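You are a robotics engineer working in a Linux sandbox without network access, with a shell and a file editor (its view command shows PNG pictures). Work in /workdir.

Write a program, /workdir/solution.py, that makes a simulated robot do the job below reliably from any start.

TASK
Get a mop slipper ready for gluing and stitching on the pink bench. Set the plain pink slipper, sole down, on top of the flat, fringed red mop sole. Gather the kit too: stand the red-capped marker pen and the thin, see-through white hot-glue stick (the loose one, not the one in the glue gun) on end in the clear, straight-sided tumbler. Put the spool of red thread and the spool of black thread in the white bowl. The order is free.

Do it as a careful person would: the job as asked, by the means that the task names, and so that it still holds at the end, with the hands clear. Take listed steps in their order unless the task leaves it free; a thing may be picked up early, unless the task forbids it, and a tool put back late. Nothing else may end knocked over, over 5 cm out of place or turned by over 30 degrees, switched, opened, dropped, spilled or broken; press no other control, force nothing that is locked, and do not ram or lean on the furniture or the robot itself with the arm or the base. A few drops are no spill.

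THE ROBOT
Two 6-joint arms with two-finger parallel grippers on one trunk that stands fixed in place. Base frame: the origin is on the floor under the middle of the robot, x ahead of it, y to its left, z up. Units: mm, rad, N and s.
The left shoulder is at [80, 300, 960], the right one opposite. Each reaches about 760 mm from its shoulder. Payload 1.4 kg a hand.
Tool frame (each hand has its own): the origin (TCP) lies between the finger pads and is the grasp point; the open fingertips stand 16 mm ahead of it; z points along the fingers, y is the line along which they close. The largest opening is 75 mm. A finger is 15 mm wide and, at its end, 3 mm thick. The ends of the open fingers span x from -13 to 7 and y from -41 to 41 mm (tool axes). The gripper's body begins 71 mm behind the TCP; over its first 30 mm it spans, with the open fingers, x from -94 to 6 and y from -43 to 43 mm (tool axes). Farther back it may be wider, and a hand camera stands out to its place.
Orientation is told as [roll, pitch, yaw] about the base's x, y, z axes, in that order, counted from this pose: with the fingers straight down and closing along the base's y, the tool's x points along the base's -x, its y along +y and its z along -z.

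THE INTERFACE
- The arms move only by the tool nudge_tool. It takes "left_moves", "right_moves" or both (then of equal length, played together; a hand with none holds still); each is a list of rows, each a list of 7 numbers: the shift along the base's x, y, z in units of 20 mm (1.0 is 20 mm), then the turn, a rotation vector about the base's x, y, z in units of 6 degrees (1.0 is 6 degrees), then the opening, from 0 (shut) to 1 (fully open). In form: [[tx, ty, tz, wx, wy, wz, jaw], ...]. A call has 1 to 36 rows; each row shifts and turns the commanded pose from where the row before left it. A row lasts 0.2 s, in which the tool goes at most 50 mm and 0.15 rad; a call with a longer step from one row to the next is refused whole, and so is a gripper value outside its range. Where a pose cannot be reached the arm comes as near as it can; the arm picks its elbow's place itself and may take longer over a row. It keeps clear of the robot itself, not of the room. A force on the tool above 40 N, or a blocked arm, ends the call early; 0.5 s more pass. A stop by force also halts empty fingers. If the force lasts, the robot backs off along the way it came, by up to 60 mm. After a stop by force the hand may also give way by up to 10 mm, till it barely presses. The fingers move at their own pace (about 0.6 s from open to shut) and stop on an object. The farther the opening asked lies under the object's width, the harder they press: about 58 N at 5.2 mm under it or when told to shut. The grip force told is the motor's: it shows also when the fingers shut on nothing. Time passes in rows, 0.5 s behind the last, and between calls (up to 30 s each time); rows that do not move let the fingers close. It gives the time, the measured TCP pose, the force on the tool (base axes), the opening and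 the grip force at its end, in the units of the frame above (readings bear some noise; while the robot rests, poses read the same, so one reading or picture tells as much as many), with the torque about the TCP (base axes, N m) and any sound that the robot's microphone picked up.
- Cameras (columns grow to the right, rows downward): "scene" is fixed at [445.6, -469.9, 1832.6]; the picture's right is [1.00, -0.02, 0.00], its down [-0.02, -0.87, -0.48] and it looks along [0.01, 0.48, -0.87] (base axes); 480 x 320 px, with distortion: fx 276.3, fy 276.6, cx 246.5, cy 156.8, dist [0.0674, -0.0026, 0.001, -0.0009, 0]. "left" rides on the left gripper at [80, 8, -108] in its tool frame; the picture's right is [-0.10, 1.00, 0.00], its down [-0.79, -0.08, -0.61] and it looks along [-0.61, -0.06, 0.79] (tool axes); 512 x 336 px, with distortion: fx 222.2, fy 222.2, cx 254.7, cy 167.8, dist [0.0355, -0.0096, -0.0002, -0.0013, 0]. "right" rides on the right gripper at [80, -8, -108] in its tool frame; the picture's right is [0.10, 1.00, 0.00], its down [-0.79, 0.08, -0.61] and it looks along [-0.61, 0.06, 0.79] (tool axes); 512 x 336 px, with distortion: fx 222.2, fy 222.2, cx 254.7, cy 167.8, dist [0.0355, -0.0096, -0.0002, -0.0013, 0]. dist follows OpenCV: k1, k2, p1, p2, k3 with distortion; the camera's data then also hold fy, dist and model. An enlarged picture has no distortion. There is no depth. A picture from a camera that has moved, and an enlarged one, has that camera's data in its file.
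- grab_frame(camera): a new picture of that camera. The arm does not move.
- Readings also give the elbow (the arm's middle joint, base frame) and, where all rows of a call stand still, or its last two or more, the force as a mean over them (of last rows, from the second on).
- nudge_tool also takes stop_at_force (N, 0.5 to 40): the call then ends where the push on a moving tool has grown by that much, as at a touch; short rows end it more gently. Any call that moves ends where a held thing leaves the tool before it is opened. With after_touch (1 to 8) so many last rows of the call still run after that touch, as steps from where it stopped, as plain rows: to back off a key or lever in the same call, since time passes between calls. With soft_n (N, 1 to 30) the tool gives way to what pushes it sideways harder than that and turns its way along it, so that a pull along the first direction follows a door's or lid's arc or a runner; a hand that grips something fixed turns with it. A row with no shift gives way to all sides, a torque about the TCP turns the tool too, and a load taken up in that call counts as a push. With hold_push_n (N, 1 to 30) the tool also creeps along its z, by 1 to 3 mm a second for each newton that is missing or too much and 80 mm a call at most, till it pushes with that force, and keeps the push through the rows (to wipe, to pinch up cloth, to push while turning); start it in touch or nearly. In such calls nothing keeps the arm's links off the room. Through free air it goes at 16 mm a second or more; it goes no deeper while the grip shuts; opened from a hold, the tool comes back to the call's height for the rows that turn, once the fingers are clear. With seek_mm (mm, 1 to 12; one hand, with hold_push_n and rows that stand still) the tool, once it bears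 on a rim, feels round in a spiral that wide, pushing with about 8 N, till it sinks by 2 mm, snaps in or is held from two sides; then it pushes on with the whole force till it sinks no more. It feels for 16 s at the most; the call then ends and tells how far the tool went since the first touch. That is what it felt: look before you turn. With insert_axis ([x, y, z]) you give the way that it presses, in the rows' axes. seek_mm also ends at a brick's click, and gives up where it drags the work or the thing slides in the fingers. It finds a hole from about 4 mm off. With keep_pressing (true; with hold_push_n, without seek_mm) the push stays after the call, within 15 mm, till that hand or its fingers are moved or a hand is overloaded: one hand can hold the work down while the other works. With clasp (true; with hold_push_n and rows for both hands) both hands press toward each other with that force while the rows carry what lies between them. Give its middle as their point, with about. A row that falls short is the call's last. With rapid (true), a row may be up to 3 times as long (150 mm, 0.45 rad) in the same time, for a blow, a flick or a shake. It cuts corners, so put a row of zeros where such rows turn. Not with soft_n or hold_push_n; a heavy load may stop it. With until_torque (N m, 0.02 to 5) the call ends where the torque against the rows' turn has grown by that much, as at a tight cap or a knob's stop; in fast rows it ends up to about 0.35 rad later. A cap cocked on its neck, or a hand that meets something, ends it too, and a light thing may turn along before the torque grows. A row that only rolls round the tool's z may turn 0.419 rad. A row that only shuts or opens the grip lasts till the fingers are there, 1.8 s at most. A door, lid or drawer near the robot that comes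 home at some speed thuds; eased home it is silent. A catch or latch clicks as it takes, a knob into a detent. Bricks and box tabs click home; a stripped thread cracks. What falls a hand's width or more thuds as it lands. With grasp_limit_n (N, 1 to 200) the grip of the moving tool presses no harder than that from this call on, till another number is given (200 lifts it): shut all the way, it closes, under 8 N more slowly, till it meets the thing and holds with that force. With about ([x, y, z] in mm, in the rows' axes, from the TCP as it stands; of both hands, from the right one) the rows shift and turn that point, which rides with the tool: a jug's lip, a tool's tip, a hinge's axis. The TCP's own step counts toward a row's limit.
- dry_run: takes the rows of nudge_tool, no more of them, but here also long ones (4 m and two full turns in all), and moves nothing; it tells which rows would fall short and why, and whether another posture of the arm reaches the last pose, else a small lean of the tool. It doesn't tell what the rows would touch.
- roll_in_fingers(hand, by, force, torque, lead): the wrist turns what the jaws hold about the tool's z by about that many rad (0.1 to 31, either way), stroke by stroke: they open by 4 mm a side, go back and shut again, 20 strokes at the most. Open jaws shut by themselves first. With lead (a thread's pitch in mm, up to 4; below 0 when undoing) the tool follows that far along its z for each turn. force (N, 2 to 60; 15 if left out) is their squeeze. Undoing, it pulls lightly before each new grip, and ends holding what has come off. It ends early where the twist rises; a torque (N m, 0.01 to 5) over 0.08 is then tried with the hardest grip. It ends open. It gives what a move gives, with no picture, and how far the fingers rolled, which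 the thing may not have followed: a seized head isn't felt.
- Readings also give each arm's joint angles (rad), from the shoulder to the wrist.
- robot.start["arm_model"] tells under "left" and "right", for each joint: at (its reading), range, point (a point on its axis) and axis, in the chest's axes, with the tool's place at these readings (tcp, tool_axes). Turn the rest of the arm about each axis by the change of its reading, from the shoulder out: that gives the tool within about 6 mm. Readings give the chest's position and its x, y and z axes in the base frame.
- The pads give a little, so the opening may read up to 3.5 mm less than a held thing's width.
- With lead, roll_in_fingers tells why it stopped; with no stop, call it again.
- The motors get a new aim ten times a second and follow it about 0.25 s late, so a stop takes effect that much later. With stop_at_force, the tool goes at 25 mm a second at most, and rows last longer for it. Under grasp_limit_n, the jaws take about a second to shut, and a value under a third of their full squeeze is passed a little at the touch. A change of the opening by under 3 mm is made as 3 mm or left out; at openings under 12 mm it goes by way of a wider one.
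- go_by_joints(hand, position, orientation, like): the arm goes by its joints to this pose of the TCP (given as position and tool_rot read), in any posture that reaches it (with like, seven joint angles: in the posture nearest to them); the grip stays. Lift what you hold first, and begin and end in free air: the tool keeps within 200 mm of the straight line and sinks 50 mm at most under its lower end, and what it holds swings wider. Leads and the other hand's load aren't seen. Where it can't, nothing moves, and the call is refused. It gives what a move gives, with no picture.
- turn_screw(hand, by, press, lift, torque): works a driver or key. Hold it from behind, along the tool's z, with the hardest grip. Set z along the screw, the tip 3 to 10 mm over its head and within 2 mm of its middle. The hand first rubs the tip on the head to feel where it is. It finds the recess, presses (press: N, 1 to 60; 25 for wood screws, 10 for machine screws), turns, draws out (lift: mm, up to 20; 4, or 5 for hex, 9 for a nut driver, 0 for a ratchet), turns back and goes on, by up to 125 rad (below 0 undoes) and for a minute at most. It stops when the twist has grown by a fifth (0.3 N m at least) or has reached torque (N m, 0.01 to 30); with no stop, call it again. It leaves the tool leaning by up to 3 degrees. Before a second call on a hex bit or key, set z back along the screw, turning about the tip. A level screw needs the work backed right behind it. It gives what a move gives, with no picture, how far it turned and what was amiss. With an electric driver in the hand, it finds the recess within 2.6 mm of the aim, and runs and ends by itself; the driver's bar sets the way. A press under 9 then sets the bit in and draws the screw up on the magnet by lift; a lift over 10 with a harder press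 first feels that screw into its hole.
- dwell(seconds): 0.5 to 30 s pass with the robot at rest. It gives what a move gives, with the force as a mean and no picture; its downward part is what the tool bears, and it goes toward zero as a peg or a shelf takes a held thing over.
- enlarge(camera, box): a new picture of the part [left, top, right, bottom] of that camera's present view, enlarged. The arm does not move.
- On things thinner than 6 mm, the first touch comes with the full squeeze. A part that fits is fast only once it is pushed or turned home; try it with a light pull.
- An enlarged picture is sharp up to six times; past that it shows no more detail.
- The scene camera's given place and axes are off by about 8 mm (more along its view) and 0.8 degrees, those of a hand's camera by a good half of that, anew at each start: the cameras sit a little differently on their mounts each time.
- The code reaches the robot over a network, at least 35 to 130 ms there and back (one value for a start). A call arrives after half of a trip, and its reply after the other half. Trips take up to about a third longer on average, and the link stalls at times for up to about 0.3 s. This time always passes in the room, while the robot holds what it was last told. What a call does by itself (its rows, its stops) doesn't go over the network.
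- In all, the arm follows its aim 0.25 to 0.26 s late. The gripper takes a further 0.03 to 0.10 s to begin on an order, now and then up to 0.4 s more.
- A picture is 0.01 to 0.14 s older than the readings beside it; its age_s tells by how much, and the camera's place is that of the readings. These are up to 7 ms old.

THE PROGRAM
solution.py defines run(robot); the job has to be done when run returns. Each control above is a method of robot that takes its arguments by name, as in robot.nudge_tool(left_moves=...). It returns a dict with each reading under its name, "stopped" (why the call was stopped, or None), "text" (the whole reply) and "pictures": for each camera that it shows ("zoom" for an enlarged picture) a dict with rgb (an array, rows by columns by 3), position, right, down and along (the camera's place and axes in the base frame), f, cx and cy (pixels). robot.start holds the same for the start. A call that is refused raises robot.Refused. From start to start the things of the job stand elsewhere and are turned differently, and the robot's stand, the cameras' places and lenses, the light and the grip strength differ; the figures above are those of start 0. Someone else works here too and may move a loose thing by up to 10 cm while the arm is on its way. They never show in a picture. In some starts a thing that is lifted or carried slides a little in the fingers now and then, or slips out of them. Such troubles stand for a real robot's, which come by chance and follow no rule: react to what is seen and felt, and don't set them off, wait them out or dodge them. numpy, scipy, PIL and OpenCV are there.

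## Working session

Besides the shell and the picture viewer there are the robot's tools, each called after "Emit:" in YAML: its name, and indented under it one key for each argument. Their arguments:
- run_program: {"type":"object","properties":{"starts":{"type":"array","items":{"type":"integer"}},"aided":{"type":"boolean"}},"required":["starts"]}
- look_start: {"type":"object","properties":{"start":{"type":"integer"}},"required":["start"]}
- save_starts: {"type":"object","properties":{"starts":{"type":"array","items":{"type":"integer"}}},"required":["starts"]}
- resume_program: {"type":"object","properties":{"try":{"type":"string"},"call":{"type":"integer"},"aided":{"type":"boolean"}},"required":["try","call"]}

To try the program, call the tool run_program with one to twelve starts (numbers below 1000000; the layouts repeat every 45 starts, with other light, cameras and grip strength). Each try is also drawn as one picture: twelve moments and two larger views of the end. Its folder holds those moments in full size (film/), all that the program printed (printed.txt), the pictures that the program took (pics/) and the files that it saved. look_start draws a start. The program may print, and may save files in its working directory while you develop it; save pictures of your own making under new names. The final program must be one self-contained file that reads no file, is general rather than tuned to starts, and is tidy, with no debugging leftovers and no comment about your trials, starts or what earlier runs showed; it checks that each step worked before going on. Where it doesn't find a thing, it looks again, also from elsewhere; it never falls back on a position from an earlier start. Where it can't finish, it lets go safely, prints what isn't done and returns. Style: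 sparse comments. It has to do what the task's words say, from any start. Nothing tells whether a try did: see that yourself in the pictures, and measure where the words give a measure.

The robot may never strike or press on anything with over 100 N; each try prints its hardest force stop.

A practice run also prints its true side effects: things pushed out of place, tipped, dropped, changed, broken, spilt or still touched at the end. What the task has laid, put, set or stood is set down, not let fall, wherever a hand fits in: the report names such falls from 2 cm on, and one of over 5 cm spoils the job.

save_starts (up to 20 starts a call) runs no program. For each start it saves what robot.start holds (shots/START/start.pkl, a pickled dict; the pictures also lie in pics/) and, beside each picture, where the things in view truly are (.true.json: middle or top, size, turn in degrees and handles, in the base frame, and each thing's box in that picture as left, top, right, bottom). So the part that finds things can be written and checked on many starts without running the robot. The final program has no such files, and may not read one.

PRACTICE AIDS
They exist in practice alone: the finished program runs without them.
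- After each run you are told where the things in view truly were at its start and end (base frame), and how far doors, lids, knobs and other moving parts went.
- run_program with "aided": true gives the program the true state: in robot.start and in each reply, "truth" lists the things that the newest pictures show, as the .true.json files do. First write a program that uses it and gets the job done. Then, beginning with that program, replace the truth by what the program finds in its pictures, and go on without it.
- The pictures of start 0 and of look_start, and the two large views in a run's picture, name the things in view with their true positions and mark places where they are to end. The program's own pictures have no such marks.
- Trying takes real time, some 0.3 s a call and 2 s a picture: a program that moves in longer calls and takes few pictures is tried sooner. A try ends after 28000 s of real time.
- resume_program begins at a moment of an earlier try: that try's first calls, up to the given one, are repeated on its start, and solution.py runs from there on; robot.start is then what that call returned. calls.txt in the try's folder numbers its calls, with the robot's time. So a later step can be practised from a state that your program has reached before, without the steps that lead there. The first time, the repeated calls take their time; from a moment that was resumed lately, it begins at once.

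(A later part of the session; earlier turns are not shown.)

```bash
cd /workdir; wc src/*.py; cat src/e_job.py
```

```text
  153   765  5307 src/a_geom.py
  185  1198  8696 src/b_shapes.py
  508  3459 28023 src/c_vision.py
  442  3364 25594 src/d_arm.py
  369  1735 16768 src/e_job.py
 1657 10521 84388 total
# ---------------------------------------------------------------- the job

class Job:
    # Vantage points of the right hand (x, y, z, pitch, roll); the left hand's are mirrored.
    VANTAGES = [(400, -250, 995, 14, 0), (480, -170, 990, 27, 30), (490, -360, 990, 27, -35), (515, -250, 995, 14, 0)]
    FURTHER = [(450, -200, 1090, 25, 0), (480, -60, 990, 30, -20), (560, -250, 1000, 40, 60), (480, -450, 990, 30, 10),
               (330, -250, 990, 5, 0)]
    ENTRY = {'bowl': 66, 'tumbler': 115, 'mop sole': 80}

    def __init__(self, robot):
        self.robot = robot
        self.world = Map(robot.start)
        self.planner = Planner(self.world)
        self.arms = {hand: Arm(robot, hand, self.world) for hand in SIDE}
        self.items = [self.world.things[name] for name in GOALS]
        self.plain = {}

    def goal(self, thing):
        return self.world.things[GOALS[thing.name]]

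    # ---- looking

    def view(self, camera, reply):
        view = View(next(iter(reply['pictures'].values())), camera)
        if camera in SIDE:
            view.joints = self.arms[camera].q
        view.pose = self.world.eye(view, self.world.x)
        for arm in self.arms.values():
            if arm.held and camera in (arm.hand, 'scene'):
                view.paint(view.robot, apply(arm.tool @ arm.grip, arm.held.shape.cloud), 5, 254)
            if camera == arm.hand:
                for points, _ in gripper_parts(arm.gap)[:3]:
                    view.paint(view.robot, apply(arm.tool, points), 3, 255)
            elif camera == 'scene':
                for points, padding in gripper_parts(arm.gap):
                    view.paint(view.robot, apply(arm.tool, points), padding + 4, 255)
                joints = skeleton(arm.hand, arm.q)
                view.paint(view.robot, joints[:2], 55, 255)
                view.paint(view.robot, joints[1:], 55, 255)
                view.paint(view.robot, joints[2] - [[0], [75]] * jacobian(arm.hand, arm.q)[3:, 4], 45, 255)
        if camera not in self.plain:
            uv = view.project(grid(np.arange(520, 850, 15), np.arange(-450, 500, 15), (BENCH,)).T)
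            uv = uv[view.inside(uv)]
            self.plain[camera] = np.median(view.sample(view.rgb, uv[view.sample(view.robot, uv) == 0]), 0)
        view.plain = self.plain[camera]
        return view

    def snap(self, camera):
        return self.view(camera, self.robot.grab_frame(camera=camera))

    def zoom(self, point, width, height=35):
        """The scene camera's enlarged view round a point over the bench."""
        wide = View(self.robot.start['pictures']['scene'], 'scene')
        wide.pose = self.world.eye(wide, self.world.x)
        point = np.r_[point[:2], BENCH + height]
        half = max(40, width / 2 * wide.scale(point)) * np.array([1, 2 / 3])
        middle = np.clip(wide.project(point[None])[0], half, wide.size - half)
        return self.view('scene', self.robot.enlarge(camera='scene', box=np.r_[middle - half, middle + half].tolist()))

    def close_up(self, thing):
        return self.zoom(self.world.x[thing.slot], 640 if isinstance(thing.shape, Convex) else 480,
                         110 if thing.name == 'tumbler' else 35)

    def overview(self):
        return [self.zoom(np.array(p), 640) for p in product((540, 740), (-380, -120, 140, 410))]

    def locate(self, thing, views):
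        """Searches round a thing's last sure place, and all over the bench if there is none or that has failed."""
        choosy = thing.searches < 2 or thing.stowed is not None
        within = 280 if choosy and thing.confirmed else np.inf
        support, shape, place = self.world.search(thing, views, within, thing.phantoms if choosy else ())
        if support > thing.proof:
            self.world.put(thing, shape, place, 8)

    def review(self, views, *targets):
        """Takes pictures into the map and follows up things that have left their place.

        Gives the things that it has lost track of, each with the share of its place that was in view.
        """
        seen = [self.world.fuse(view) for view in views]
        astray = {}
        for thing in self.world.known():
            support, share = np.array([s.get(thing, (0, 0)) for s in seen]).T
            support, share = support @ share / max(share.sum(), 1e-6), share.sum()
            enough = .15 if share < .35 else .93 if thing in targets else min(.3 if targets else .5, thing.proof)
            if share < .15 or support > enough:
                continue
            better, shape, place = self.world.search(thing, views, 140 if support < .7 else 25)
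            if better > max(thing.proof, support + .03):
                self.world.put(thing, shape, place, 6)
                for view in views:
                    self.world.fuse(view)
            elif support < min(.3, thing.proof / 2):
                astray[thing] = share
        return astray

    def take_stock(self, views, *targets):
        for thing, share in self.review(views, *targets).items():
            if share > .6:
                self.world.lose(thing)

    def look_around(self):
        views = self.overview()
        self.take_stock(views)
        for thing in self.world.things.values():
            if not thing.known and not thing.done and all(thing is not arm.held for arm in self.arms.values()):
                self.locate(thing, views)

    def vantage(self, arm, x, y, z, pitch, roll):
        point = np.array([x, -y * SIDE[arm.hand], z], float)
        T = pose(point, pointing(bearing(arm.hand, point), rad(pitch), -rad(roll) * SIDE[arm.hand]))
        self.travel(arm, T)
        return self.snap(arm.hand)

    def survey(self):
        for arm in self.arms.values():
            if arm.tool[2, 3] < BENCH + 120:
                arm.go(shifted(arm.tool, [-60, 0, 80]), 30)
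            self.park(arm)
        self.snap('scene')
        views = self.overview()
        for thing in self.world.things.values():
            self.locate(thing, views)
        for view in views:
            self.world.fuse(view)
        for arm in self.arms.values():
            views = [self.vantage(arm, *v) for v in self.VANTAGES]
            self.world.fuse_fingertips(views, arm.gap)
            self.take_stock(views)
            for thing in self.world.things.values():
                if not thing.known:
                    self.locate(thing, views)
            self.park(arm)
        self.world.find_front(self.snap('scene'))

    def find(self, thing):
        """Looks for a thing with the arms out of the way, and then from each hand."""
        thing.searches += 1
        self.look_around()
        for arm in sorted(self.arms.values(), key=lambda a: -SIDE[a.hand] * self.world.x[thing.slot][1]):
            for vantage in self.VANTAGES + self.FURTHER:
                if thing.known or thing.done:
                    break
                view = self.vantage(arm, *vantage)
                self.review([view])
                self.locate(thing, [view])
                thing.done = thing in self.items and self.world.in_place(thing, view)
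            self.park(arm)
        if thing.stowed is not None and not thing.done:
            self.check(thing)

    def check(self, thing):
        """Sees whether a thing is where it belongs, or else where it is."""
        if not thing.known and thing.stowed is None:
            self.look_around()
        goal = self.goal(thing)
        views = [self.close_up(goal)]
        if thing.known and norm((self.world.x[thing.slot] - self.world.x[goal.slot])[:2]) > 60:
            views.append(self.close_up(thing))
        self.take_stock(views, thing, goal)
        thing.done = self.world.in_place(thing, views[0], expected=thing.done or thing.searches > 0)

    # ---- handling

    def travel(self, arm, T):
        arm.follow(self.planner.route(arm, T))

    def park(self, arm):
        T = pose((235, 300 * SIDE[arm.hand], 975), pointing(0, 0))
        if norm(arm.tool[:3, 3] - T[:3, 3]) > 40:
            self.travel(arm, T)

    def rise(self, arm, height, pace=12):
        arm.go(self.planner.raised(arm.hand, arm.tool, height), pace)

    def look(self, arm, target):
        """Brings the target's place and a held pen's grip up to date."""
        views = [self.close_up(target)]
        if target.name != 'tumbler':
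            views.insert(0, self.snap(arm.hand))
        for thing in self.review(views, target):
            # A doubt that a look from afar has once cleared up is put down to glare or a hidden view.
            if not thing.doubted and norm(self.world.x[thing.slot][:2] - arm.tool[:2, 3]) < 250:
                thing.doubted = True
                raise Setback(f'the {thing.name} is not where it was')
        if target.name == 'tumbler' and arm.tool[2, 3] > BENCH + 190:
            support, grip = self.world.in_hand(arm.held, arm.tool, arm.grip, views[0])
            if support > .5:
                arm.grip = grip

    def last_look(self, arm, target, move):
        """The planned pose, corrected by a look from close by."""
        before = self.world.place(target)
        self.look(arm, target)
        after = self.world.place(target)
        if norm(after[:3, 3] - before[:3, 3]) > 10 or (after[:3, 0] @ before[:3, 0] < .98):
            raise Setback(f'the {target.name} has moved')
        return after @ inv(before) @ move.pose

    def approach(self, arm, target, plan, height):
        """Hovers over the planned pose until a fresh look at the target agrees with the plan."""
        move = None
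        for attempt in range(5):
            self.planner.favoured = move and move.pose
            move = plan()
            self.planner.favoured = None
            if move is None:
                raise Setback(f'no way to reach the {target.name}')
            hover = self.planner.raised(arm.hand, shifted(move.pose, height * (move.entry - Z)), height)
            twist = twist_between(arm.tool, hover)
            if not arm.held and arm.jaw != move.gap:
                arm.set_jaw(move.gap)
            if attempt and norm(twist[:3]) < 30 and norm(twist[3:]) < .25:
                arm.go(hover, within=2)
                return move
            self.travel(arm, hover)
            self.look(arm, target)
        raise Setback(f'the {target.name} does not keep its place')

    def take(self, arm, thing, aside):
        move = self.approach(arm, thing, lambda: self.planner.taking(arm.hand, thing, aside), 70)
        above = thing.shape.cloud[:, 2].max() + BENCH + 6 - apply(move.pose, 16 * Z)[0, 2]
        arm.go(self.planner.raised(arm.hand, move.pose, above), within=2)
        T = self.last_look(arm, thing, move)
        arm.go(self.planner.raised(arm.hand, T, above), within=1.2)
        if thing.name == 'glue stick':
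            arm.go(shifted(T, -4 * Z), 6, touching=True)
        else:
            arm.go(T, 7, within=2, touching=True)
        grip, width = seated(thing.shape, inv(T) @ self.world.place(thing))
        self.world.loosen(thing, 8)
        arm.shut()
        if not (width / 2 < arm.gap < width + 3.5 if isinstance(thing.shape, Lathe) else arm.gap > 15):
            if not thing.confirmed:
                self.world.lose(thing)
            raise Setback(f'the fingers missed the {thing.name}')
        arm.held, arm.grip = thing, shifted(grip, (inv(arm.tool) @ T)[:3, 3] * [1, 0, 1])
        thing.known, thing.stowed = False, None
        thing.witnesses.add('fingers')

    def set_down(self, arm, thing, aside):
        def plan():
            return self.planner.setting(arm.hand, thing, arm.grip, aside)

        goal = self.goal(thing)
        if aside:
            move = plan()
            if move is None:
                raise Setback(f'no room for the {thing.name}')
            self.travel(arm, self.planner.raised(arm.hand, move.pose, 45))
        elif goal.known:
            move = self.approach(arm, goal, plan, self.ENTRY[goal.name])
        else:
            raise Setback(f'the {goal.name} is not to be seen')
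        arm.go(shifted(move.pose, 12 * move.entry), 12, within=1.5)
        T = move.pose if aside else self.last_look(arm, goal, move)
        try:
            arm.go(T, 5, touching=True)
        except Setback:
            if not arm.held or norm(arm.tool[:3, 3] - T[:3, 3]) > 18:
                raise
        self.let_go(arm, move.gap, None if aside else goal)

    def let_go(self, arm, gap, goal=None):
        thing, place, arm.held = arm.held, arm.tool @ arm.grip, None
        if goal is None:
            self.world.put(thing, thing.shape if thing.shape.lying else SHAPES[thing.name][0], place, 8)
        elif goal.name == 'mop sole':
            self.world.put(thing, SHAPES[thing.name][1], place, 8)
        else:
            thing.stowed = shifted(place, -self.world.place(goal)[:3, 3])
        arm.set_jaw(gap)
        self.rise(arm, 65)

    def deliver(self, arm, thing, aside):
        self.take(arm, thing, aside)
        taken, lifted = arm.tool, self.planner.raised(arm.hand, arm.tool, 45)
        for attempt in range(4):
            try:
                if norm(arm.tool[:3, 3] - taken[:3, 3]) < 30:
                    arm.go(lifted, 10)
                else:
                    self.rise(arm, max(20, lifted[2, 3] + 160 * (GOALS[thing.name] == 'tumbler') + 30 - arm.tool[2, 3]))
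                    self.travel(arm, lifted)
                    self.look_around()
                return self.set_down(arm, thing, aside or attempt == 3)
            except Setback:
                if not arm.held:
                    raise
        self.travel(arm, lifted)

    def draw(self, arm, thing):
        move = self.approach(arm, thing, lambda: self.planner.drawing(arm.hand, thing), 50)
        arm.go(shifted(move.pose, 18 * move.entry), within=2)
        T = self.last_look(arm, thing, move)
        stations = [arm.tool, shifted(T, 3 * Z), shifted(T, -8 * Z), shifted(T, move.haul - 8 * Z)]
        self.world.x[thing.slot][:2] += move.haul[:2]
        self.world.loosen(thing, 20)
        arm.follow(np.vstack([arm.line(A, B, 4) for A, B in zip(stations, stations[1:])]), touching=True)
        self.rise(arm, 45)

    def withdraw(self, arm):
        """Lets go where the hand is, if it is down among the things, and parks."""
        for _ in range(3):
            try:
                if arm.held:
                    low = apply(arm.tool @ arm.grip, arm.held.shape.cloud)[:, 2].min()
                    arm.go(shifted(arm.tool, (BENCH - low) * Z), 7, touching=True)
                    self.let_go(arm, arm.opening)
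                if arm.jaw == 0:
                    arm.set_jaw(arm.opening if arm.gap > 2 else 14)
                if arm.tool[2, 3] < BENCH + 80:
                    self.rise(arm, 50)
                return self.park(arm)
            except (Setback, self.robot.Refused):
                continue

    def step(self):
        """Sees to one thing. False when nothing more can be done."""
        pending = [t for t in self.items if not t.done and t.tries < 7]
        wanted = [t for t in self.world.things.values() if t in pending or (pending and t not in self.items)]
        for thing in wanted:
            if not thing.known and not thing.done and not thing.searches:
                self.find(thing)
        choice = self.planner.choose([t for t in pending if t.known and self.goal(t).known])
        if choice is None:
            missing = [t for t in wanted if not t.known and not t.done and t.searches < 2]
            for thing in missing[:1]:
                self.find(thing)
            return bool(missing)
        hand, thing, means = choice
        arm = self.arms[hand]
        thing.tries += .5 if means == 'draw' else 1
        with suppress(Setback):
            if means == 'draw':
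                self.draw(arm, thing)
            else:
                self.deliver(arm, thing, means == 'aside')
        self.withdraw(arm)
        self.check(thing)
        return True

    def still_holds(self):
        """Looks once more at all that was done."""
        done = [t for t in self.items if t.done]
        for thing in done:
            self.check(thing)
        return all(t.done for t in done)

    def work(self):
        surveyed = False
        for _ in range(40):
            try:
                if not surveyed:
                    self.survey()
                    surveyed = True
                if not self.step() and self.still_holds():
                    break
            except (Setback, self.robot.Refused):
                for arm in self.arms.values():
                    self.withdraw(arm)


def run(robot):
    job = Job(robot)
    job.work()
    for thing in job.items:
        if not thing.done:
            print(f'Not done: the {thing.name} is not in its place ({GOALS[thing.name]}).')
```

```bash
cd /workdir; cat src/a_geom.py src/c_vision.py | head -c 29500
```

```text
"""Sets the slipper on the mop sole, the spools in the bowl, and the marker and glue stick in the tumbler."""
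from collections import namedtuple
from contextlib import suppress
from functools import lru_cache
from itertools import product

import cv2
import numpy as np
from scipy.spatial import cKDTree
from scipy.spatial.transform import Rotation

BENCH = 800.0
X, Y, Z = np.eye(3)
SIDE = {'left': 1, 'right': -1}
GOALS = {'slipper': 'mop sole', 'red spool': 'bowl', 'black spool': 'bowl',
         'glue stick': 'tumbler', 'marker': 'tumbler'}
rad = np.radians
norm = np.linalg.norm


# ---------------------------------------------------------------- geometry and kinematics

def unit(v):
    return v / np.maximum(norm(v, axis=-1, keepdims=True), 1e-9)


def turn(axis, angle=1.0):
    v = np.asarray(angle, float)[..., None] * axis
    return Rotation.from_rotvec(v.reshape(-1, 3)).as_matrix().reshape(v.shape + (3,))


def rotvec(R):
    return Rotation.from_matrix(R).as_rotvec()


def pose(p=(0, 0, 0), R=np.eye(3)):
    p = np.asarray(p, float)
    T = np.zeros(np.broadcast_shapes(p.shape[:-1], R.shape[:-2]) + (4, 4))
    T[..., :3, :3], T[..., :3, 3], T[..., 3, 3] = R, p, 1
    return T


def inv(T):
    R = np.swapaxes(T[..., :3, :3], -1, -2)
    return pose(-(R @ T[..., :3, 3:])[..., 0], R)


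def apply(T, points):
    return points @ np.swapaxes(T[..., :3, :3], -1, -2) + T[..., None, :3, 3]


def shifted(T, by):
    return pose(T[..., :3, 3] + by, T[..., :3, :3])


def twisted(T, twist):
    return pose(T[..., :3, 3] + twist[..., :3], turn(twist[..., 3:]) @ T[..., :3, :3])


def about(poses, point, R):
    return pose(point + (R @ (poses[..., :3, 3] - point)[..., None])[..., 0], R @ poses[..., :3, :3])


def aligned(a, b):
    """The shortest turns that take the unit vector a to the unit vectors b."""
    axis = np.cross(a, b)
    return turn(unit(axis + 1e-9 * X), np.arctan2(norm(axis, axis=-1), b @ a))


def on_bench(x, y, yaw):
    return pose((x, y, BENCH), turn(Z, yaw))


def twist_between(A, B):
    return np.r_[B[:3, 3] - A[:3, 3], rotvec(B[:3, :3] @ A[:3, :3].T)]


def grid(*axes):
    return np.array(list(product(*axes)), float).T


def pointing(azimuth, pitch, roll=0.0):
    """Tool axes with the fingers leaning from straight down toward an azimuth."""
    return turn(Z, azimuth) @ turn(Y, np.pi - pitch) @ turn(Z, roll)


UPPER, FORE, LINK = 264.0, 252.3, 73.8
WRIST = np.array([-43.3, 0, -166.7])


def base(hand):
    return np.array([60.0, 300 * SIDE[hand], 960])


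def skeleton(hand, q):
    """The elbow and the two wrist joints for joint angles q."""
    slope = np.cumsum(q[..., 1:4], -1)
    out = 20 + np.cumsum(np.sin(slope) * [UPPER, FORE, LINK], -1)
    up = np.cumsum(np.cos(slope) * [UPPER, FORE, LINK], -1)
    return base(hand) + np.stack([out * np.cos(q[..., :1]), out * np.sin(q[..., :1]), up], -1)


def fk(hand, q):
    R = turn(Z, q[..., 0]) @ turn(Y, q[..., 1:4].sum(-1)) @ turn(X, q[..., 4]) @ turn(Z, q[..., 5])
    return pose(skeleton(hand, q)[..., 2, :] - R @ WRIST, R)


def ik(hand, T):
    """Joint angles for a tool pose, and the reach left over in mm."""
    W = T[..., :3, 3] + T[..., :3, :3] @ WRIST - base(hand)
    azimuth = np.arctan2(W[..., 1], W[..., 0])
    M = turn(Z, -azimuth) @ T[..., :3, :3]
    slope = np.arctan2(M[..., 0, 2], M[..., 2, 2]) % (2 * np.pi)
    out = np.hypot(W[..., 0], W[..., 1]) - 20 - LINK * np.sin(slope)
    up = W[..., 2] - LINK * np.cos(slope)
    span = np.hypot(out, up)
    bend = np.arccos(np.clip((span ** 2 - UPPER ** 2 - FORE ** 2) / (2 * UPPER * FORE), -1, 1))
    shoulder = np.arctan2(out, up) - np.arctan2(FORE * np.sin(bend), UPPER + FORE * np.cos(bend))
    q = np.stack([azimuth, shoulder, bend, slope - shoulder - bend, -np.arcsin(np.clip(M[..., 1, 2], -1, 1)),
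                  np.arctan2(M[..., 1, 0], M[..., 1, 1])], -1)
    return q, UPPER + FORE - span


def jacobian(hand, q):
    """The TCP's motion and the tool's turn (rows) for each joint (columns)."""
    joints, T, F = skeleton(hand, q), fk(hand, q), turn(Z, q[..., 0])
    across = F[..., 1]
    axes = np.stack([F[..., 2], across, across, across, (F @ turn(Y, q[..., 1:4].sum(-1)))[..., 0], T[..., :3, 2]], -2)
    pivots = np.concatenate([base(hand) + np.array([[0], [20]]) * F[..., None, :, 0], joints, joints[..., 2:, :]], -2)
    return np.swapaxes(np.concatenate([np.cross(axes, T[..., None, :3, 3] - pivots), axes], -1), -1, -2)


def sag(q):
    """How far the links bend under their own weight, as joint angles."""
    upper, fore, hand = np.moveaxis(np.sin(np.cumsum(q[..., 1:4], -1)), -1, 0)
    return rad(np.stack([0 * hand, .27 * upper + .24 * fore + .12 * hand, .07 * fore, .23 * hand,
                         .28 * np.cos(q[..., 1:4].sum(-1)) * np.sin(q[..., 4]), -.12 * hand * np.sin(q[..., 5])], -1))


def bent(q, least):
    """Nearly the same pose, with the elbow bent by at least an angle."""
    return q + np.maximum(least - q[..., 2:3], 0) * [0, -.49, 1, -.51, 0, 0]


def joint_margin(q):
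    return np.min(np.minimum(q - [-1.2, -1.2, -1.0, -1.29, -1.4, -2.05], [1.2, 2.0, 2.7, 1.77, 1.4, 2.05] - q), -1)


def read_pose(reply, hand):
    R = Rotation.from_euler('xyz', reply[hand + '_tool_rot']).as_matrix()
    return pose(reply[hand + '_position'], R @ np.diag([-1.0, 1, -1]))


# ---------------------------------------------------------------- seeing

def gripper_parts(gap):
    """Corners and padding of the fingers, the body and the camera, in the tool's axes."""
    finger = np.array([(7, 0, 16), (-7, 0, 16), (7, 3, 16), (-7, 3, 16), (7, 0, -65), (7, 28, -65), (-66, 0, -65),
                       (-66, 12, -65)]) + gap / 2 * Y
    body = grid((-94, 7), (-48, 48), (-58, -90)).T
    return [(finger, 0), (finger * [1, -1, 1], 0), (body, 0), (grid((-43.,), (0,), (-100, -190)).T, 38),
            (np.array([(0., 0, -112), (80, 0, -108)]), 22)]


def camera_pose(picture):
    return pose(picture['position'], np.array([picture['right'], picture['down'], picture['along']]).T)


class View:
    """One picture, with the best knowledge of where it was taken from."""

    def __init__(self, picture, camera):
        self.camera, self.rgb = camera, np.float32(picture['rgb'])
        self.told = self.pose = camera_pose(picture)
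        self.f = np.array([picture['f'], picture.get('fy', picture['f'])])
        self.centre = np.array([picture['cx'], picture['cy']])
        self.dist = np.array(picture.get('dist', np.zeros(5)), float)
        self.size = np.array(self.rgb.shape[1::-1])
        self.plain = self.joints = None
        self.robot = np.zeros(self.rgb.shape[:2], np.uint8)
        self.slopes = {}

    def pixels(self, local):
        depth = local[..., 2:]
        xy = np.where(depth > 10, local[..., :2] / np.maximum(depth, 10), 9)
        if self.dist.any():
            k1, k2, p1, p2, _ = self.dist
            x, y = xy[..., 0], xy[..., 1]
            r2 = np.minimum(x * x + y * y, 2.5)
            xy = xy * (1 + k1 * r2 + k2 * r2 * r2 + 2 * p1 * y + 2 * p2 * x)[..., None] + r2[..., None] * [p2, p1]
        return xy * self.f + self.centre

    def project(self, points, T=None):
        T = self.pose if T is None else T
        return self.pixels((points - T[..., None, :3, 3]) @ T[..., :3, :3])

    def scale(self, point):
        return self.f[0] / max((point - self.pose[:3, 3]) @ self.pose[:3, 2], 50)

    def inside(self, uv):
        return ((uv > 3) & (uv < self.size - 4)).all(-1)

    @staticmethod
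    def sample(image, uv):
        if not uv.size:
            return np.zeros(uv.shape[:-1] + image.shape[2:], image.dtype)
        maps = np.float32(uv).reshape(-1, uv.shape[-2], 2)
        values = cv2.remap(image, maps, None, cv2.INTER_LINEAR, borderMode=cv2.BORDER_CONSTANT)
        return values.reshape(uv.shape[:-1] + image.shape[2:])

    def tint(self, points):
        """The redness and the brightness of the picture at some points, as multiples of the bench's."""
        colour = self.sample(self.rgb, self.project(points)) / self.plain + 1e-3
        return colour[:, 0] / colour[:, 1:].mean(1), colour.max(1)

    def paint(self, image, points, padding, value):
        ahead = points[(points - self.pose[:3, 3]) @ self.pose[:3, 2] > 12]
        if len(ahead):
            hull = cv2.convexHull(np.int32(self.project(ahead).clip(-3000, 3000)))
            cv2.fillConvexPoly(image, hull, value)
            cv2.polylines(image, [hull], True, value, int(2 * padding * self.scale(ahead.mean(0))) + 3)

    def edges(self, shape, T):
        """The edge points of a shape: their places, pixels, normals in the picture and colour steps."""
        eye = apply(inv(T), self.pose[:3, 3])[0]
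        points, tangents, weights = shape.edges(eye)
        points = apply(T, points)
        uv = self.project(points)
        along = unit(self.project(points + .2 * tangents @ T[:3, :3].T) - uv)
        steep = not shape.steepness or eye[2] - shape.height > shape.steepness * norm(eye[:2])
        lit = steep & (points[:, 2] > BENCH + shape.shadow)
        return points[lit], uv[lit], along[lit, ::-1] * [1, -1], weights[lit]

    def shows(self, points, uv, cover):
        against_bench = unit(self.pose[:3, 3] - points)[:, 2] > .15
        return self.inside(uv) & against_bench & (self.sample(cover, uv) <= np.clip(points[:, 2] - BENCH, 0, 250))

    def response(self, uv, normals, weights, blur):
        """The share of the expected colour step that is found across each edge point."""
        blur = round(max(blur, .8) * 2.5) / 2.5
        if blur not in self.slopes:
            smooth = cv2.GaussianBlur(self.rgb, (0, 0), blur) / self.plain
            gain = np.sqrt(2 * np.pi * (blur ** 2 + 1)) / 8
            self.slopes = dict(list(self.slopes.items())[-1:])
            self.slopes[blur] = [cv2.Sobel(smooth, -1, dx, 1 - dx, scale=gain) for dx in (1, 0)]
        return sum(np.einsum('...kc,kc->...k', self.sample(slope, uv), np.float32(weights * normals[:, [i]]))
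                   for i, slope in enumerate(self.slopes[blur]))

    def outline(self, shape, T, cover):
        """The edge points of a shape that this view should show, and how many it has in all."""
        points, uv, normals, weights = self.edges(shape, T)
        shown = self.shows(points, uv, cover)
        return points[shown], uv[shown], normals[shown], weights[shown], len(points)

    def support(self, shape, T, cover, blur=0):
        """How well the picture bears out a pose, and the share of the outline that it shows."""
        points, uv, normals, weights, count = self.outline(shape, T, cover)
        # One side of a thin thing is no different from any other straight edge.
        if len(points) < 4 or (shape.radius < 5 and norm(normals.mean(0)) > .7):
            return 0.0, 0.0
        found = self.response(uv, normals, weights, max(blur, 1.5 * shape.rough) * self.scale(T[:3, 3]))
        return agreement(found).mean(), len(points) / count

    def match(self, shape, T, cover, window):
        """Nearest true edges: model points, pixels per mm of motion, offsets in pixels, and their spread."""
        points, uv, normals, weights, _ = self.outline(shape, T, cover)
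        if len(points) < 4:
            return np.zeros((0, 3)), np.zeros((0, 3)), np.zeros(0), np.zeros(0)
        rough = shape.rough * self.scale(T[:3, 3])
        window = window + rough
        offsets = np.linspace(-window, window, 21)
        found = self.response(uv + offsets[:, None, None] * normals, normals, weights, max(rough, window / 5))
        peak = (found[1:-1] >= found[:-2]) & (found[1:-1] > found[2:])
        best = 1 + np.argmax(peak * np.minimum(found, 1.2)[1:-1] * np.exp(-(offsets[1:-1, None] / window) ** 2), 0)
        a, b, c = (found[best + k, np.arange(len(uv))] for k in (-1, 0, 1))
        offset = offsets[best] + window / 20 * (a - c) / np.minimum(a - 2 * b + c, -1e-6)
        slope = np.stack([((self.project(points + axis) - uv) * normals).sum(1) for axis in np.eye(3)], 1)
        good = (b > .25) & (b >= a) & (b > c)
        return points[good], slope[good], offset[good], np.hypot(.5, rough) / np.minimum(b[good] / .6, 1)

    def guesses(self, shape, spots, cover, count=3):
        """The (x, y, yaw) among the spots at which the shape fits the picture best."""
        middle = spots + Z * shape.cloud[:, 2].mean()
        spots = spots[self.inside(self.project(middle))]
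        if shape.seed and len(spots):
            height, colour = shape.seed
            tinted = (cv2.GaussianBlur(self.rgb, (0, 0), 1) / self.plain - PLAIN) @ contrast(colour, PLAIN) > .3
            column, row = np.int32(self.project(spots + height * Z).round().clip(0, self.size - 1)).T
            spots = spots[(tinted | ((cover > height) & (cover < 254)))[row, column]]
        found = []
        blocks = (spots[:, :2] // (.25 * (self.pose[2, 3] - BENCH) + 30)) @ [1, 100]
        for block in np.unique(blocks):
            some = spots[blocks == block]
            middle = some.mean(0)
            moves = np.float32((some - middle) @ self.pose[:3, :3])[:, None]
            scores = np.zeros((len(shape.yaws), len(some)))
            for k, yaw in enumerate(shape.yaws):
                points, _, normals, weights = self.edges(shape, pose(middle, turn(Z, yaw)))
                if len(points) < 8:
                    continue
                uv = self.pixels(np.float32(apply(inv(self.pose), points)) + moves)
                shown = self.shows(points, uv, cover)
                votes = agreement(self.response(uv, normals, weights, .45 * shape.step * self.scale(middle)))
                scores[k] = (votes * shown).sum(1) / (.7 * shown.sum(1) + .3 * len(points))
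            found.append(np.c_[scores.max(0), some[:, :2], shape.yaws[scores.argmax(0)]])
        found = np.vstack(found + [np.zeros((0, 4))])
        best = []
        while len(found) and len(best) < count:
            best.append(found[found[:, 0].argmax()])
            found = found[norm(found[:, 1:3] - best[-1][1:3], axis=1) > 4 * shape.step]
        return [b for b in best if b[0] > .25]


def agreement(response):
    return np.clip(response / .55, -1, 1) * np.clip(2.2 - .4 * np.abs(response), .3, 1)


def fingertip(bright, near):
    """The pixel at the top of the dark finger in a window round the expected one."""
    corner = np.int32(near) - 26
    window = cv2.resize(bright[corner[1]:corner[1] + 70, corner[0]:corner[0] + 52], None, fx=4, fy=4,
                        interpolation=cv2.INTER_CUBIC)
    level = np.percentile(window, [5, 60]) @ [.7, .3]
    for _ in range(2):
        dark = cv2.morphologyEx(np.uint8(window < level), cv2.MORPH_OPEN, np.ones((5, 5)))
        count, labels, stats, _ = cv2.connectedComponentsWithStats(dark)
        if count < 2:
            return near + 100
        rows, columns = np.nonzero(labels == 1 + stats[1:, cv2.CC_STAT_AREA].argmax())
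        top = rows.min()
        middle = int(columns[rows < top + 10].mean())
        behind = window[max(0, top - 14):max(1, top - 6), max(0, middle - 10):middle + 10]
        level = (np.median(behind) + np.median(window[rows, columns][rows < top + 50])) / 2
    return corner + (np.c_[columns, rows][rows < top + 12].mean(0) + .5) / 4 - .5


def robust_step(J, offset, spread, information, deviation, window):
    """One Gauss-Newton step against a Gaussian prior, with stray edges weighed down."""
    step = np.zeros(len(deviation))
    for width in (window, window / 2, window / 4):
        weight = 1 / (1 + ((offset - J @ step) / np.maximum(spread, width)) ** 2) / (2.5 * spread) ** 2
        H = information + J.T @ (J * weight[:, None])
        step = np.linalg.solve(H, J.T @ (weight * offset) - information @ deviation)
    return step, H


def twist_rows(points, slope, pivot):
    return np.c_[slope, np.cross(points - pivot, slope)]


def polish(shape, T, freedom, views, covers, pivot=None):
    """Refines a pose within some twists (columns, one spread each). Gives its support and the pose."""
    pivot = T[:3, 3] if pivot is None else pivot
    deviation, now = np.zeros(freedom.shape[1]), T
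    for window in (1.5 * shape.step, shape.step, 2, 1.5):
        matches = [v.match(shape, now, c, max(2, window * v.scale(pivot))) for v, c in zip(views, covers)]
        points, slope, offset, spread = map(np.concatenate, zip(*matches))
        J = twist_rows(points, slope, pivot) @ freedom
        deviation += robust_step(J, offset, spread, np.eye(len(deviation)), deviation, window)[0]
        twist = freedom @ deviation
        now = shifted(about(T, pivot, turn(twist[3:])), twist[:3])
    support, share = np.array([v.support(shape, now, c) for v, c in zip(views, covers)]).T
    return support @ share / max(share.sum() + .12, .6) * min(share.max() / .35, 1), now


class Thing:
    def __init__(self, name, slot):
        self.name, self.slot, self.shape = name, slice(slot, slot + 3), SHAPES[name][0]
        self.proof = {'glue stick': .68, 'tumbler': .36}.get(name, .55)     # the support that a sighting needs
        self.known = False      # it lies in the open and its place is in the map
        self.stowed = None      # its pose in the bowl or the tumbler, from the middle of that vessel
        self.witnesses = set()  # the cameras (and fingers) that have found it at its last place
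        self.phantoms = []      # places where it only seemed to be
        self.done = self.doubted = False
        self.tries = self.searches = 0

    @property
    def confirmed(self):
        return len(self.witnesses) > 1


class Map:
    """One Kalman filter over the places of the things and the errors of the cameras and arms."""
    SLOTS = {'scene': slice(0, 6), 'left': slice(6, 24), 'right': slice(24, 42)}
    # Per arm: six joint offsets, three more that show only at full stretch, a shift, and its camera's twist.
    ARM_SPREAD = np.r_[rad([.4, .2, .15, 3, 2, 2.6, 1.3, .7, .7]), 1, 1, 1, 4.5, 4.5, 4.5, rad([.4, .4, .4])]
    JITTER = {'scene': np.r_[.1, .1, .1, rad([.01] * 3)], 'hand': np.r_[1.2, 1.2, 1.2, rad([.3] * 3)]}
    UNKNOWN = np.array([15, 15, .3])

    def __init__(self, start):
        self.things = {name: Thing(name, 42 + 3 * k) for k, name in enumerate(SHAPES)}
        self.x = np.zeros(42 + 3 * len(SHAPES))
        for hand, side in SIDE.items():
            self.x[self.SLOTS[hand]][6:9] = rad([.7 * side, 1.0, -.2])
        self.P = np.diag(np.r_[9, 9, 13, rad([.7] * 3), self.ARM_SPREAD, self.ARM_SPREAD,
                               np.tile(self.UNKNOWN, len(SHAPES))] ** 2)
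        self.mount = {h: inv(read_pose(start, h)) @ camera_pose(start['pictures'][h]) for h in SIDE}
        self.home = {h: ik(h, read_pose(start, h))[0] for h in SIDE}
        self.front = 420.0      # the bench's near edge

    def known(self, but=()):
        return [t for t in self.things.values() if t.known and t not in but]

    def place(self, thing, x=None):
        return on_bench(*(self.x if x is None else x)[thing.slot])

    def contents(self, vessel):
        clouds = [apply(t.stowed, t.shape.cloud) for t in self.things.values()
                  if t.stowed is not None and GOALS[t.name] == vessel.name]
        return np.vstack(clouds + [np.zeros((0, 3))]) + self.place(vessel)[:3, 3]

    def put(self, thing, shape, place, spread):
        thing.shape, thing.known, thing.searches = shape, True, 0
        if norm(place[:2, 3] - self.x[thing.slot][:2]) > 15:
            thing.doubted, thing.witnesses = False, set()
        self.x[thing.slot] = *place[:2, 3], np.arctan2(place[1, 0], place[0, 0])
        self.P[thing.slot, :] = self.P[:, thing.slot] = 0
        self.loosen(thing, spread)

    def lose(self, thing):
        thing.known = False
        if thing.tries and not thing.confirmed:
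            thing.phantoms.append(self.place(thing)[:3, 3])

    def loosen(self, thing, mm):
        self.P[thing.slot, thing.slot] += np.diag([mm, mm, mm / 60]) ** 2

    def offsets(self, hand, q, x):
        """The true joint angles less their readings q. The TCP's error is evened out as far as the posture allows."""
        error, home = x[self.SLOTS[hand]], self.home[hand]
        fixed, hidden = error[:6], np.r_[error[6:9], 0, 0, 0]
        at = fk(hand, np.array([home, home + fixed]))[:, :3, 3]
        J = jacobian(hand, q + fixed + hidden) * np.repeat([1, 750], 3)[:, None]
        Jt = np.swapaxes(J, -1, -2)
        evened = np.linalg.solve(Jt @ J + 160 * np.eye(6), Jt[..., :3] @ (at[0] - at[1] + error[9:12])[:, None])[..., 0]
        evened = (evened - hidden) * .17 / np.maximum(norm(evened - hidden, axis=-1, keepdims=True), .17)
        return fixed + hidden + evened + sag(q) - sag(home)

    def tool(self, hand, q, x=None):
        """Where the fingers truly are when the joints read q."""
        return fk(hand, q + self.offsets(hand, q, self.x if x is None else x))

    def joints(self, hand, T, rounds=4):
        """The readings at which the fingers truly are at T, and the reach left over in mm."""
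        true, spare = ik(hand, T)
        q = true - self.x[self.SLOTS[hand]][:6]
        for _ in range(rounds):
            q = true - self.offsets(hand, bent(q, .12), self.x)
        return bent(q, .03), np.minimum(spare, 64 * q[..., 2] * np.abs(q[..., 2]))

    def eye(self, view, x):
        error = x[self.SLOTS[view.camera]]
        if view.camera == 'scene':
            return twisted(view.told, error)
        return self.tool(view.camera, view.joints, x) @ twisted(self.mount[view.camera], error[12:])

    def eye_slopes(self, view, x):
        A, T = np.zeros((6, len(x))), self.eye(view, x)
        for k in range(len(x))[self.SLOTS[view.camera]]:
            A[:, k] = twist_between(T, self.eye(view, x + 1e-4 * (np.arange(len(x)) == k))) / 1e-4
        return A

    def cover(self, view, but, x=None):
        """Per pixel, the height of the tallest thing that may hide what lies there."""
        cover = np.zeros_like(view.robot)
        for thing in sorted(self.known([but]), key=lambda t: t.shape.cloud[:, 2].max()):
            cloud = thing.shape.cloud
            view.paint(cover, apply(self.place(thing, x), cloud), 1, int(cloud[:, 2].max()))
        return np.maximum(cover, view.robot)

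    def rough_turns(self, view, covariance):
        """Twists of a poorly known camera that bring the outlines near their edges."""
        blank = np.zeros_like(view.robot)
        parts = [view.outline(t.shape, self.place(t), blank) for t in self.known()]
        points, _, normals, weights = (np.concatenate(p) for p in list(zip(*parts))[:4])
        if len(points) < 20:
            return [np.zeros(6)]
        rng = np.random.default_rng(0)

        def scores(twists, blur):
            uv = view.project(points, twisted(view.pose, twists))
            return (agreement(view.response(uv, normals, weights, blur)) * (view.sample(view.robot, uv) == 0)).sum(1)

        twists = rng.multivariate_normal(np.zeros(6), 1.5 * covariance, 2500)
        twists = twists[np.argsort(-scores(twists, 4))[:24]]
        for share, blur in ((.25, 3), (.12, 2), (.06, 2)):
            tries = twists[:, None] + share * rng.multivariate_normal(np.zeros(6), covariance, (len(twists), 60))
            found = scores(tries.reshape(-1, 6), blur).reshape(len(twists), -1)
            twists = tries[np.arange(len(twists)), found.argmax(1)][np.argsort(-found.max(1))[:len(twists) // 2]]
        return twists

    def adjust(self, view, things, covariance, start, windows):
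        n = len(self.x)
        information, deviation = np.linalg.inv(covariance), start
        A = np.c_[self.eye_slopes(view, self.x), np.eye(6)]
        H, covers = information, None
        for window in windows + (None,):
            x = self.x + deviation[:n]
            view.pose = twisted(self.eye(view, x), deviation[n:])
            covers = covers or {t: self.cover(view, t, x) for t in things}
            if window is None or not things:
                break
            rows = []
            for thing in things:
                T = self.place(thing, x)
                points, slope, offset, spread = view.match(thing.shape, T, covers[thing], window)
                J = -twist_rows(points, slope, view.pose[:3, 3]) @ A
                J[:, thing.slot] = twist_rows(points, slope, T[:3, 3])[:, [0, 1, 5]] * [1, 1, len(thing.shape.yaws) > 1]
                rows.append((J, offset, spread))
            step, H = robust_step(*map(np.concatenate, zip(*rows)), information, deviation, window)
            deviation = deviation + step
        return deviation, H, {t: view.support(t.shape, self.place(t, x), covers[t]) for t in things}

    def fuse(self, view):
        """Takes a picture into the map. Gives each known thing's support and shown share."""
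        n = len(self.x)
        for thing in self.known():
            self.loosen(thing, .3)
        covariance = np.zeros((n + 6, n + 6))
        covariance[:n, :n] = self.P
        covariance[n:, n:] = np.diag(self.JITTER['scene' if view.camera == 'scene' else 'hand'] ** 2)
        view.pose = self.eye(view, self.x)
        A = np.c_[self.eye_slopes(view, self.x), np.eye(6)]
        doubt = A @ covariance @ A.T
        starts = [np.zeros(n + 6)]
        if view.camera != 'scene' and np.sqrt(np.diag(doubt) @ np.repeat([1, 400 ** 2], 3)) > 10 and self.known():
            starts = [covariance @ A.T @ np.linalg.solve(doubt, twist) for twist in self.rough_turns(view, doubt)]
        fits = [self.adjust(view, self.known(), covariance, start, (8, 5, 3, 2)) for start in starts]
        deviation, _, seen = max(fits, key=lambda fit: sum(s * share for s, share in fit[2].values()))
        good = [t for t, (support, share) in seen.items() if support > min(.5, t.proof) and share > .2]
        deviation, H, better = self.adjust(view, good, covariance, deviation * bool(good), (3, 2, 2))
        self.x = self.x + deviation[:n]
        self.P = np.linalg.inv(H)[:n, :n]
        for thing in good:
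            thing.witnesses.add(view.camera)
        return {**seen, **better}

    def fuse_fingertips(self, views, gap):
        """Fixes a hand camera's place on its mount by where the open fingertips show."""
        view = views[0]
        slots = np.arange(len(self.x))[self.SLOTS[view.camera]][12:]
        tips = np.array([(3.9, side * (gap / 2 + 1.75), 13.4) for side in (-1, 1)])

        def expected(twist):
            return view.project(tips, twisted(self.mount[view.camera], twist)).ravel()

        bright = np.max([v.rgb.max(2) for v in views], 0)
        now = expected(self.x[slots])
        miss = np.concatenate([fingertip(bright, uv) for uv in now.reshape(2, 2)]) - now
        H = np.zeros((4, len(self.x)))
        H[:, slots] = np.array([(expected(self.x[slots] + 1e-4 * e) - now) / 1e-4 for e in np.eye(6)]).T
        S = np.linalg.inv(H @ self.P @ H.T + .6 ** 2 * np.eye(4))
        if miss @ S @ miss < 25:
            gain = self.P @ H.T @ S
            self.x, self.P = self.x + gain @ miss, self.P - gain @ H @ self.P

    def find_front(self, view):
        """Finds the bench's near edge, where the picture brightens most along x."""
        xs = np.arange(420, 540, 2)
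        uv = view.project(grid(xs, np.arange(-450, 500, 15), (BENCH,)).T.reshape(len(xs), -1, 3))
        light = np.median(view.sample(view.rgb[..., 0], uv), 1)
        self.front = xs[np.argmax(light[6:] - light[:-6]) + 3]

    def overlaps(self, thing, shape, place):
        cloud = apply(on_bench(*place), shape.cloud[::3])
        for other in self.known([thing]):
            if {thing.name, other.name} == {'slipper', 'mop sole'}:
                continue
            low = other.shape.cloud[other.shape.cloud[:, 2] < cloud[:, 2].max() - BENCH + other.shape.rest + 8]
            hull = cv2.convexHull(np.float32(apply(self.place(other), low)[:, :2]))
            if np.mean([cv2.pointPolygonTest(hull, tuple(p), True) > 2 for p in cloud[:, :2]]) > .25:
                return True
        return False

    def search(self, thing, views, within, but=()):
        """The best (support, shape, place) for a thing within some distance of its last place, some points apart."""
        covers = [self.cover(view, thing) for view in views]
        best = (0.0, None, None)
        for shape in SHAPES[thing.name]:
            spots = grid(np.arange(self.front - 4, 860, shape.step), np.arange(-570, 640, shape.step), (BENCH,)).T
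            spots = spots[norm(spots[:, :2] - self.x[thing.slot][:2], axis=1) < within]
            for point in but:
                spots = spots[norm(spots - point, axis=1) > 30]
            if thing.name == 'slipper':
                mop = self.things['mop sole']
                on_mop = mop.known & (norm(spots[:, :2] - self.x[mop.slot][:2], axis=1) < 75)
                spots = spots[on_mop == bool(shape.rest)]
            guesses = [g for view, cover in zip(views, covers) for g in view.guesses(shape, spots, cover)]
            guesses = [g for g in sorted(guesses, key=lambda g: -g[0]) if not self.overlaps(thing, shape, g[1:])]
            guesses = [g[1:] for g in guesses[:4]]
            if isinstance(shape, Convex):
                guesses += [g + np.pi * Z for g in guesses[:1]]
            freedom = np.eye(6)[:, [0, 1, 5]] * self.UNKNOWN * [1, 1, len(shape.yaws) > 1]
            for guess in guesses:
                support, place = polish(shape, on_bench(*guess), freedom, views, covers)
                if support > best[0]:
                    best = (support, shape, place)
        return best

    def in_hand(self, thing, too
```

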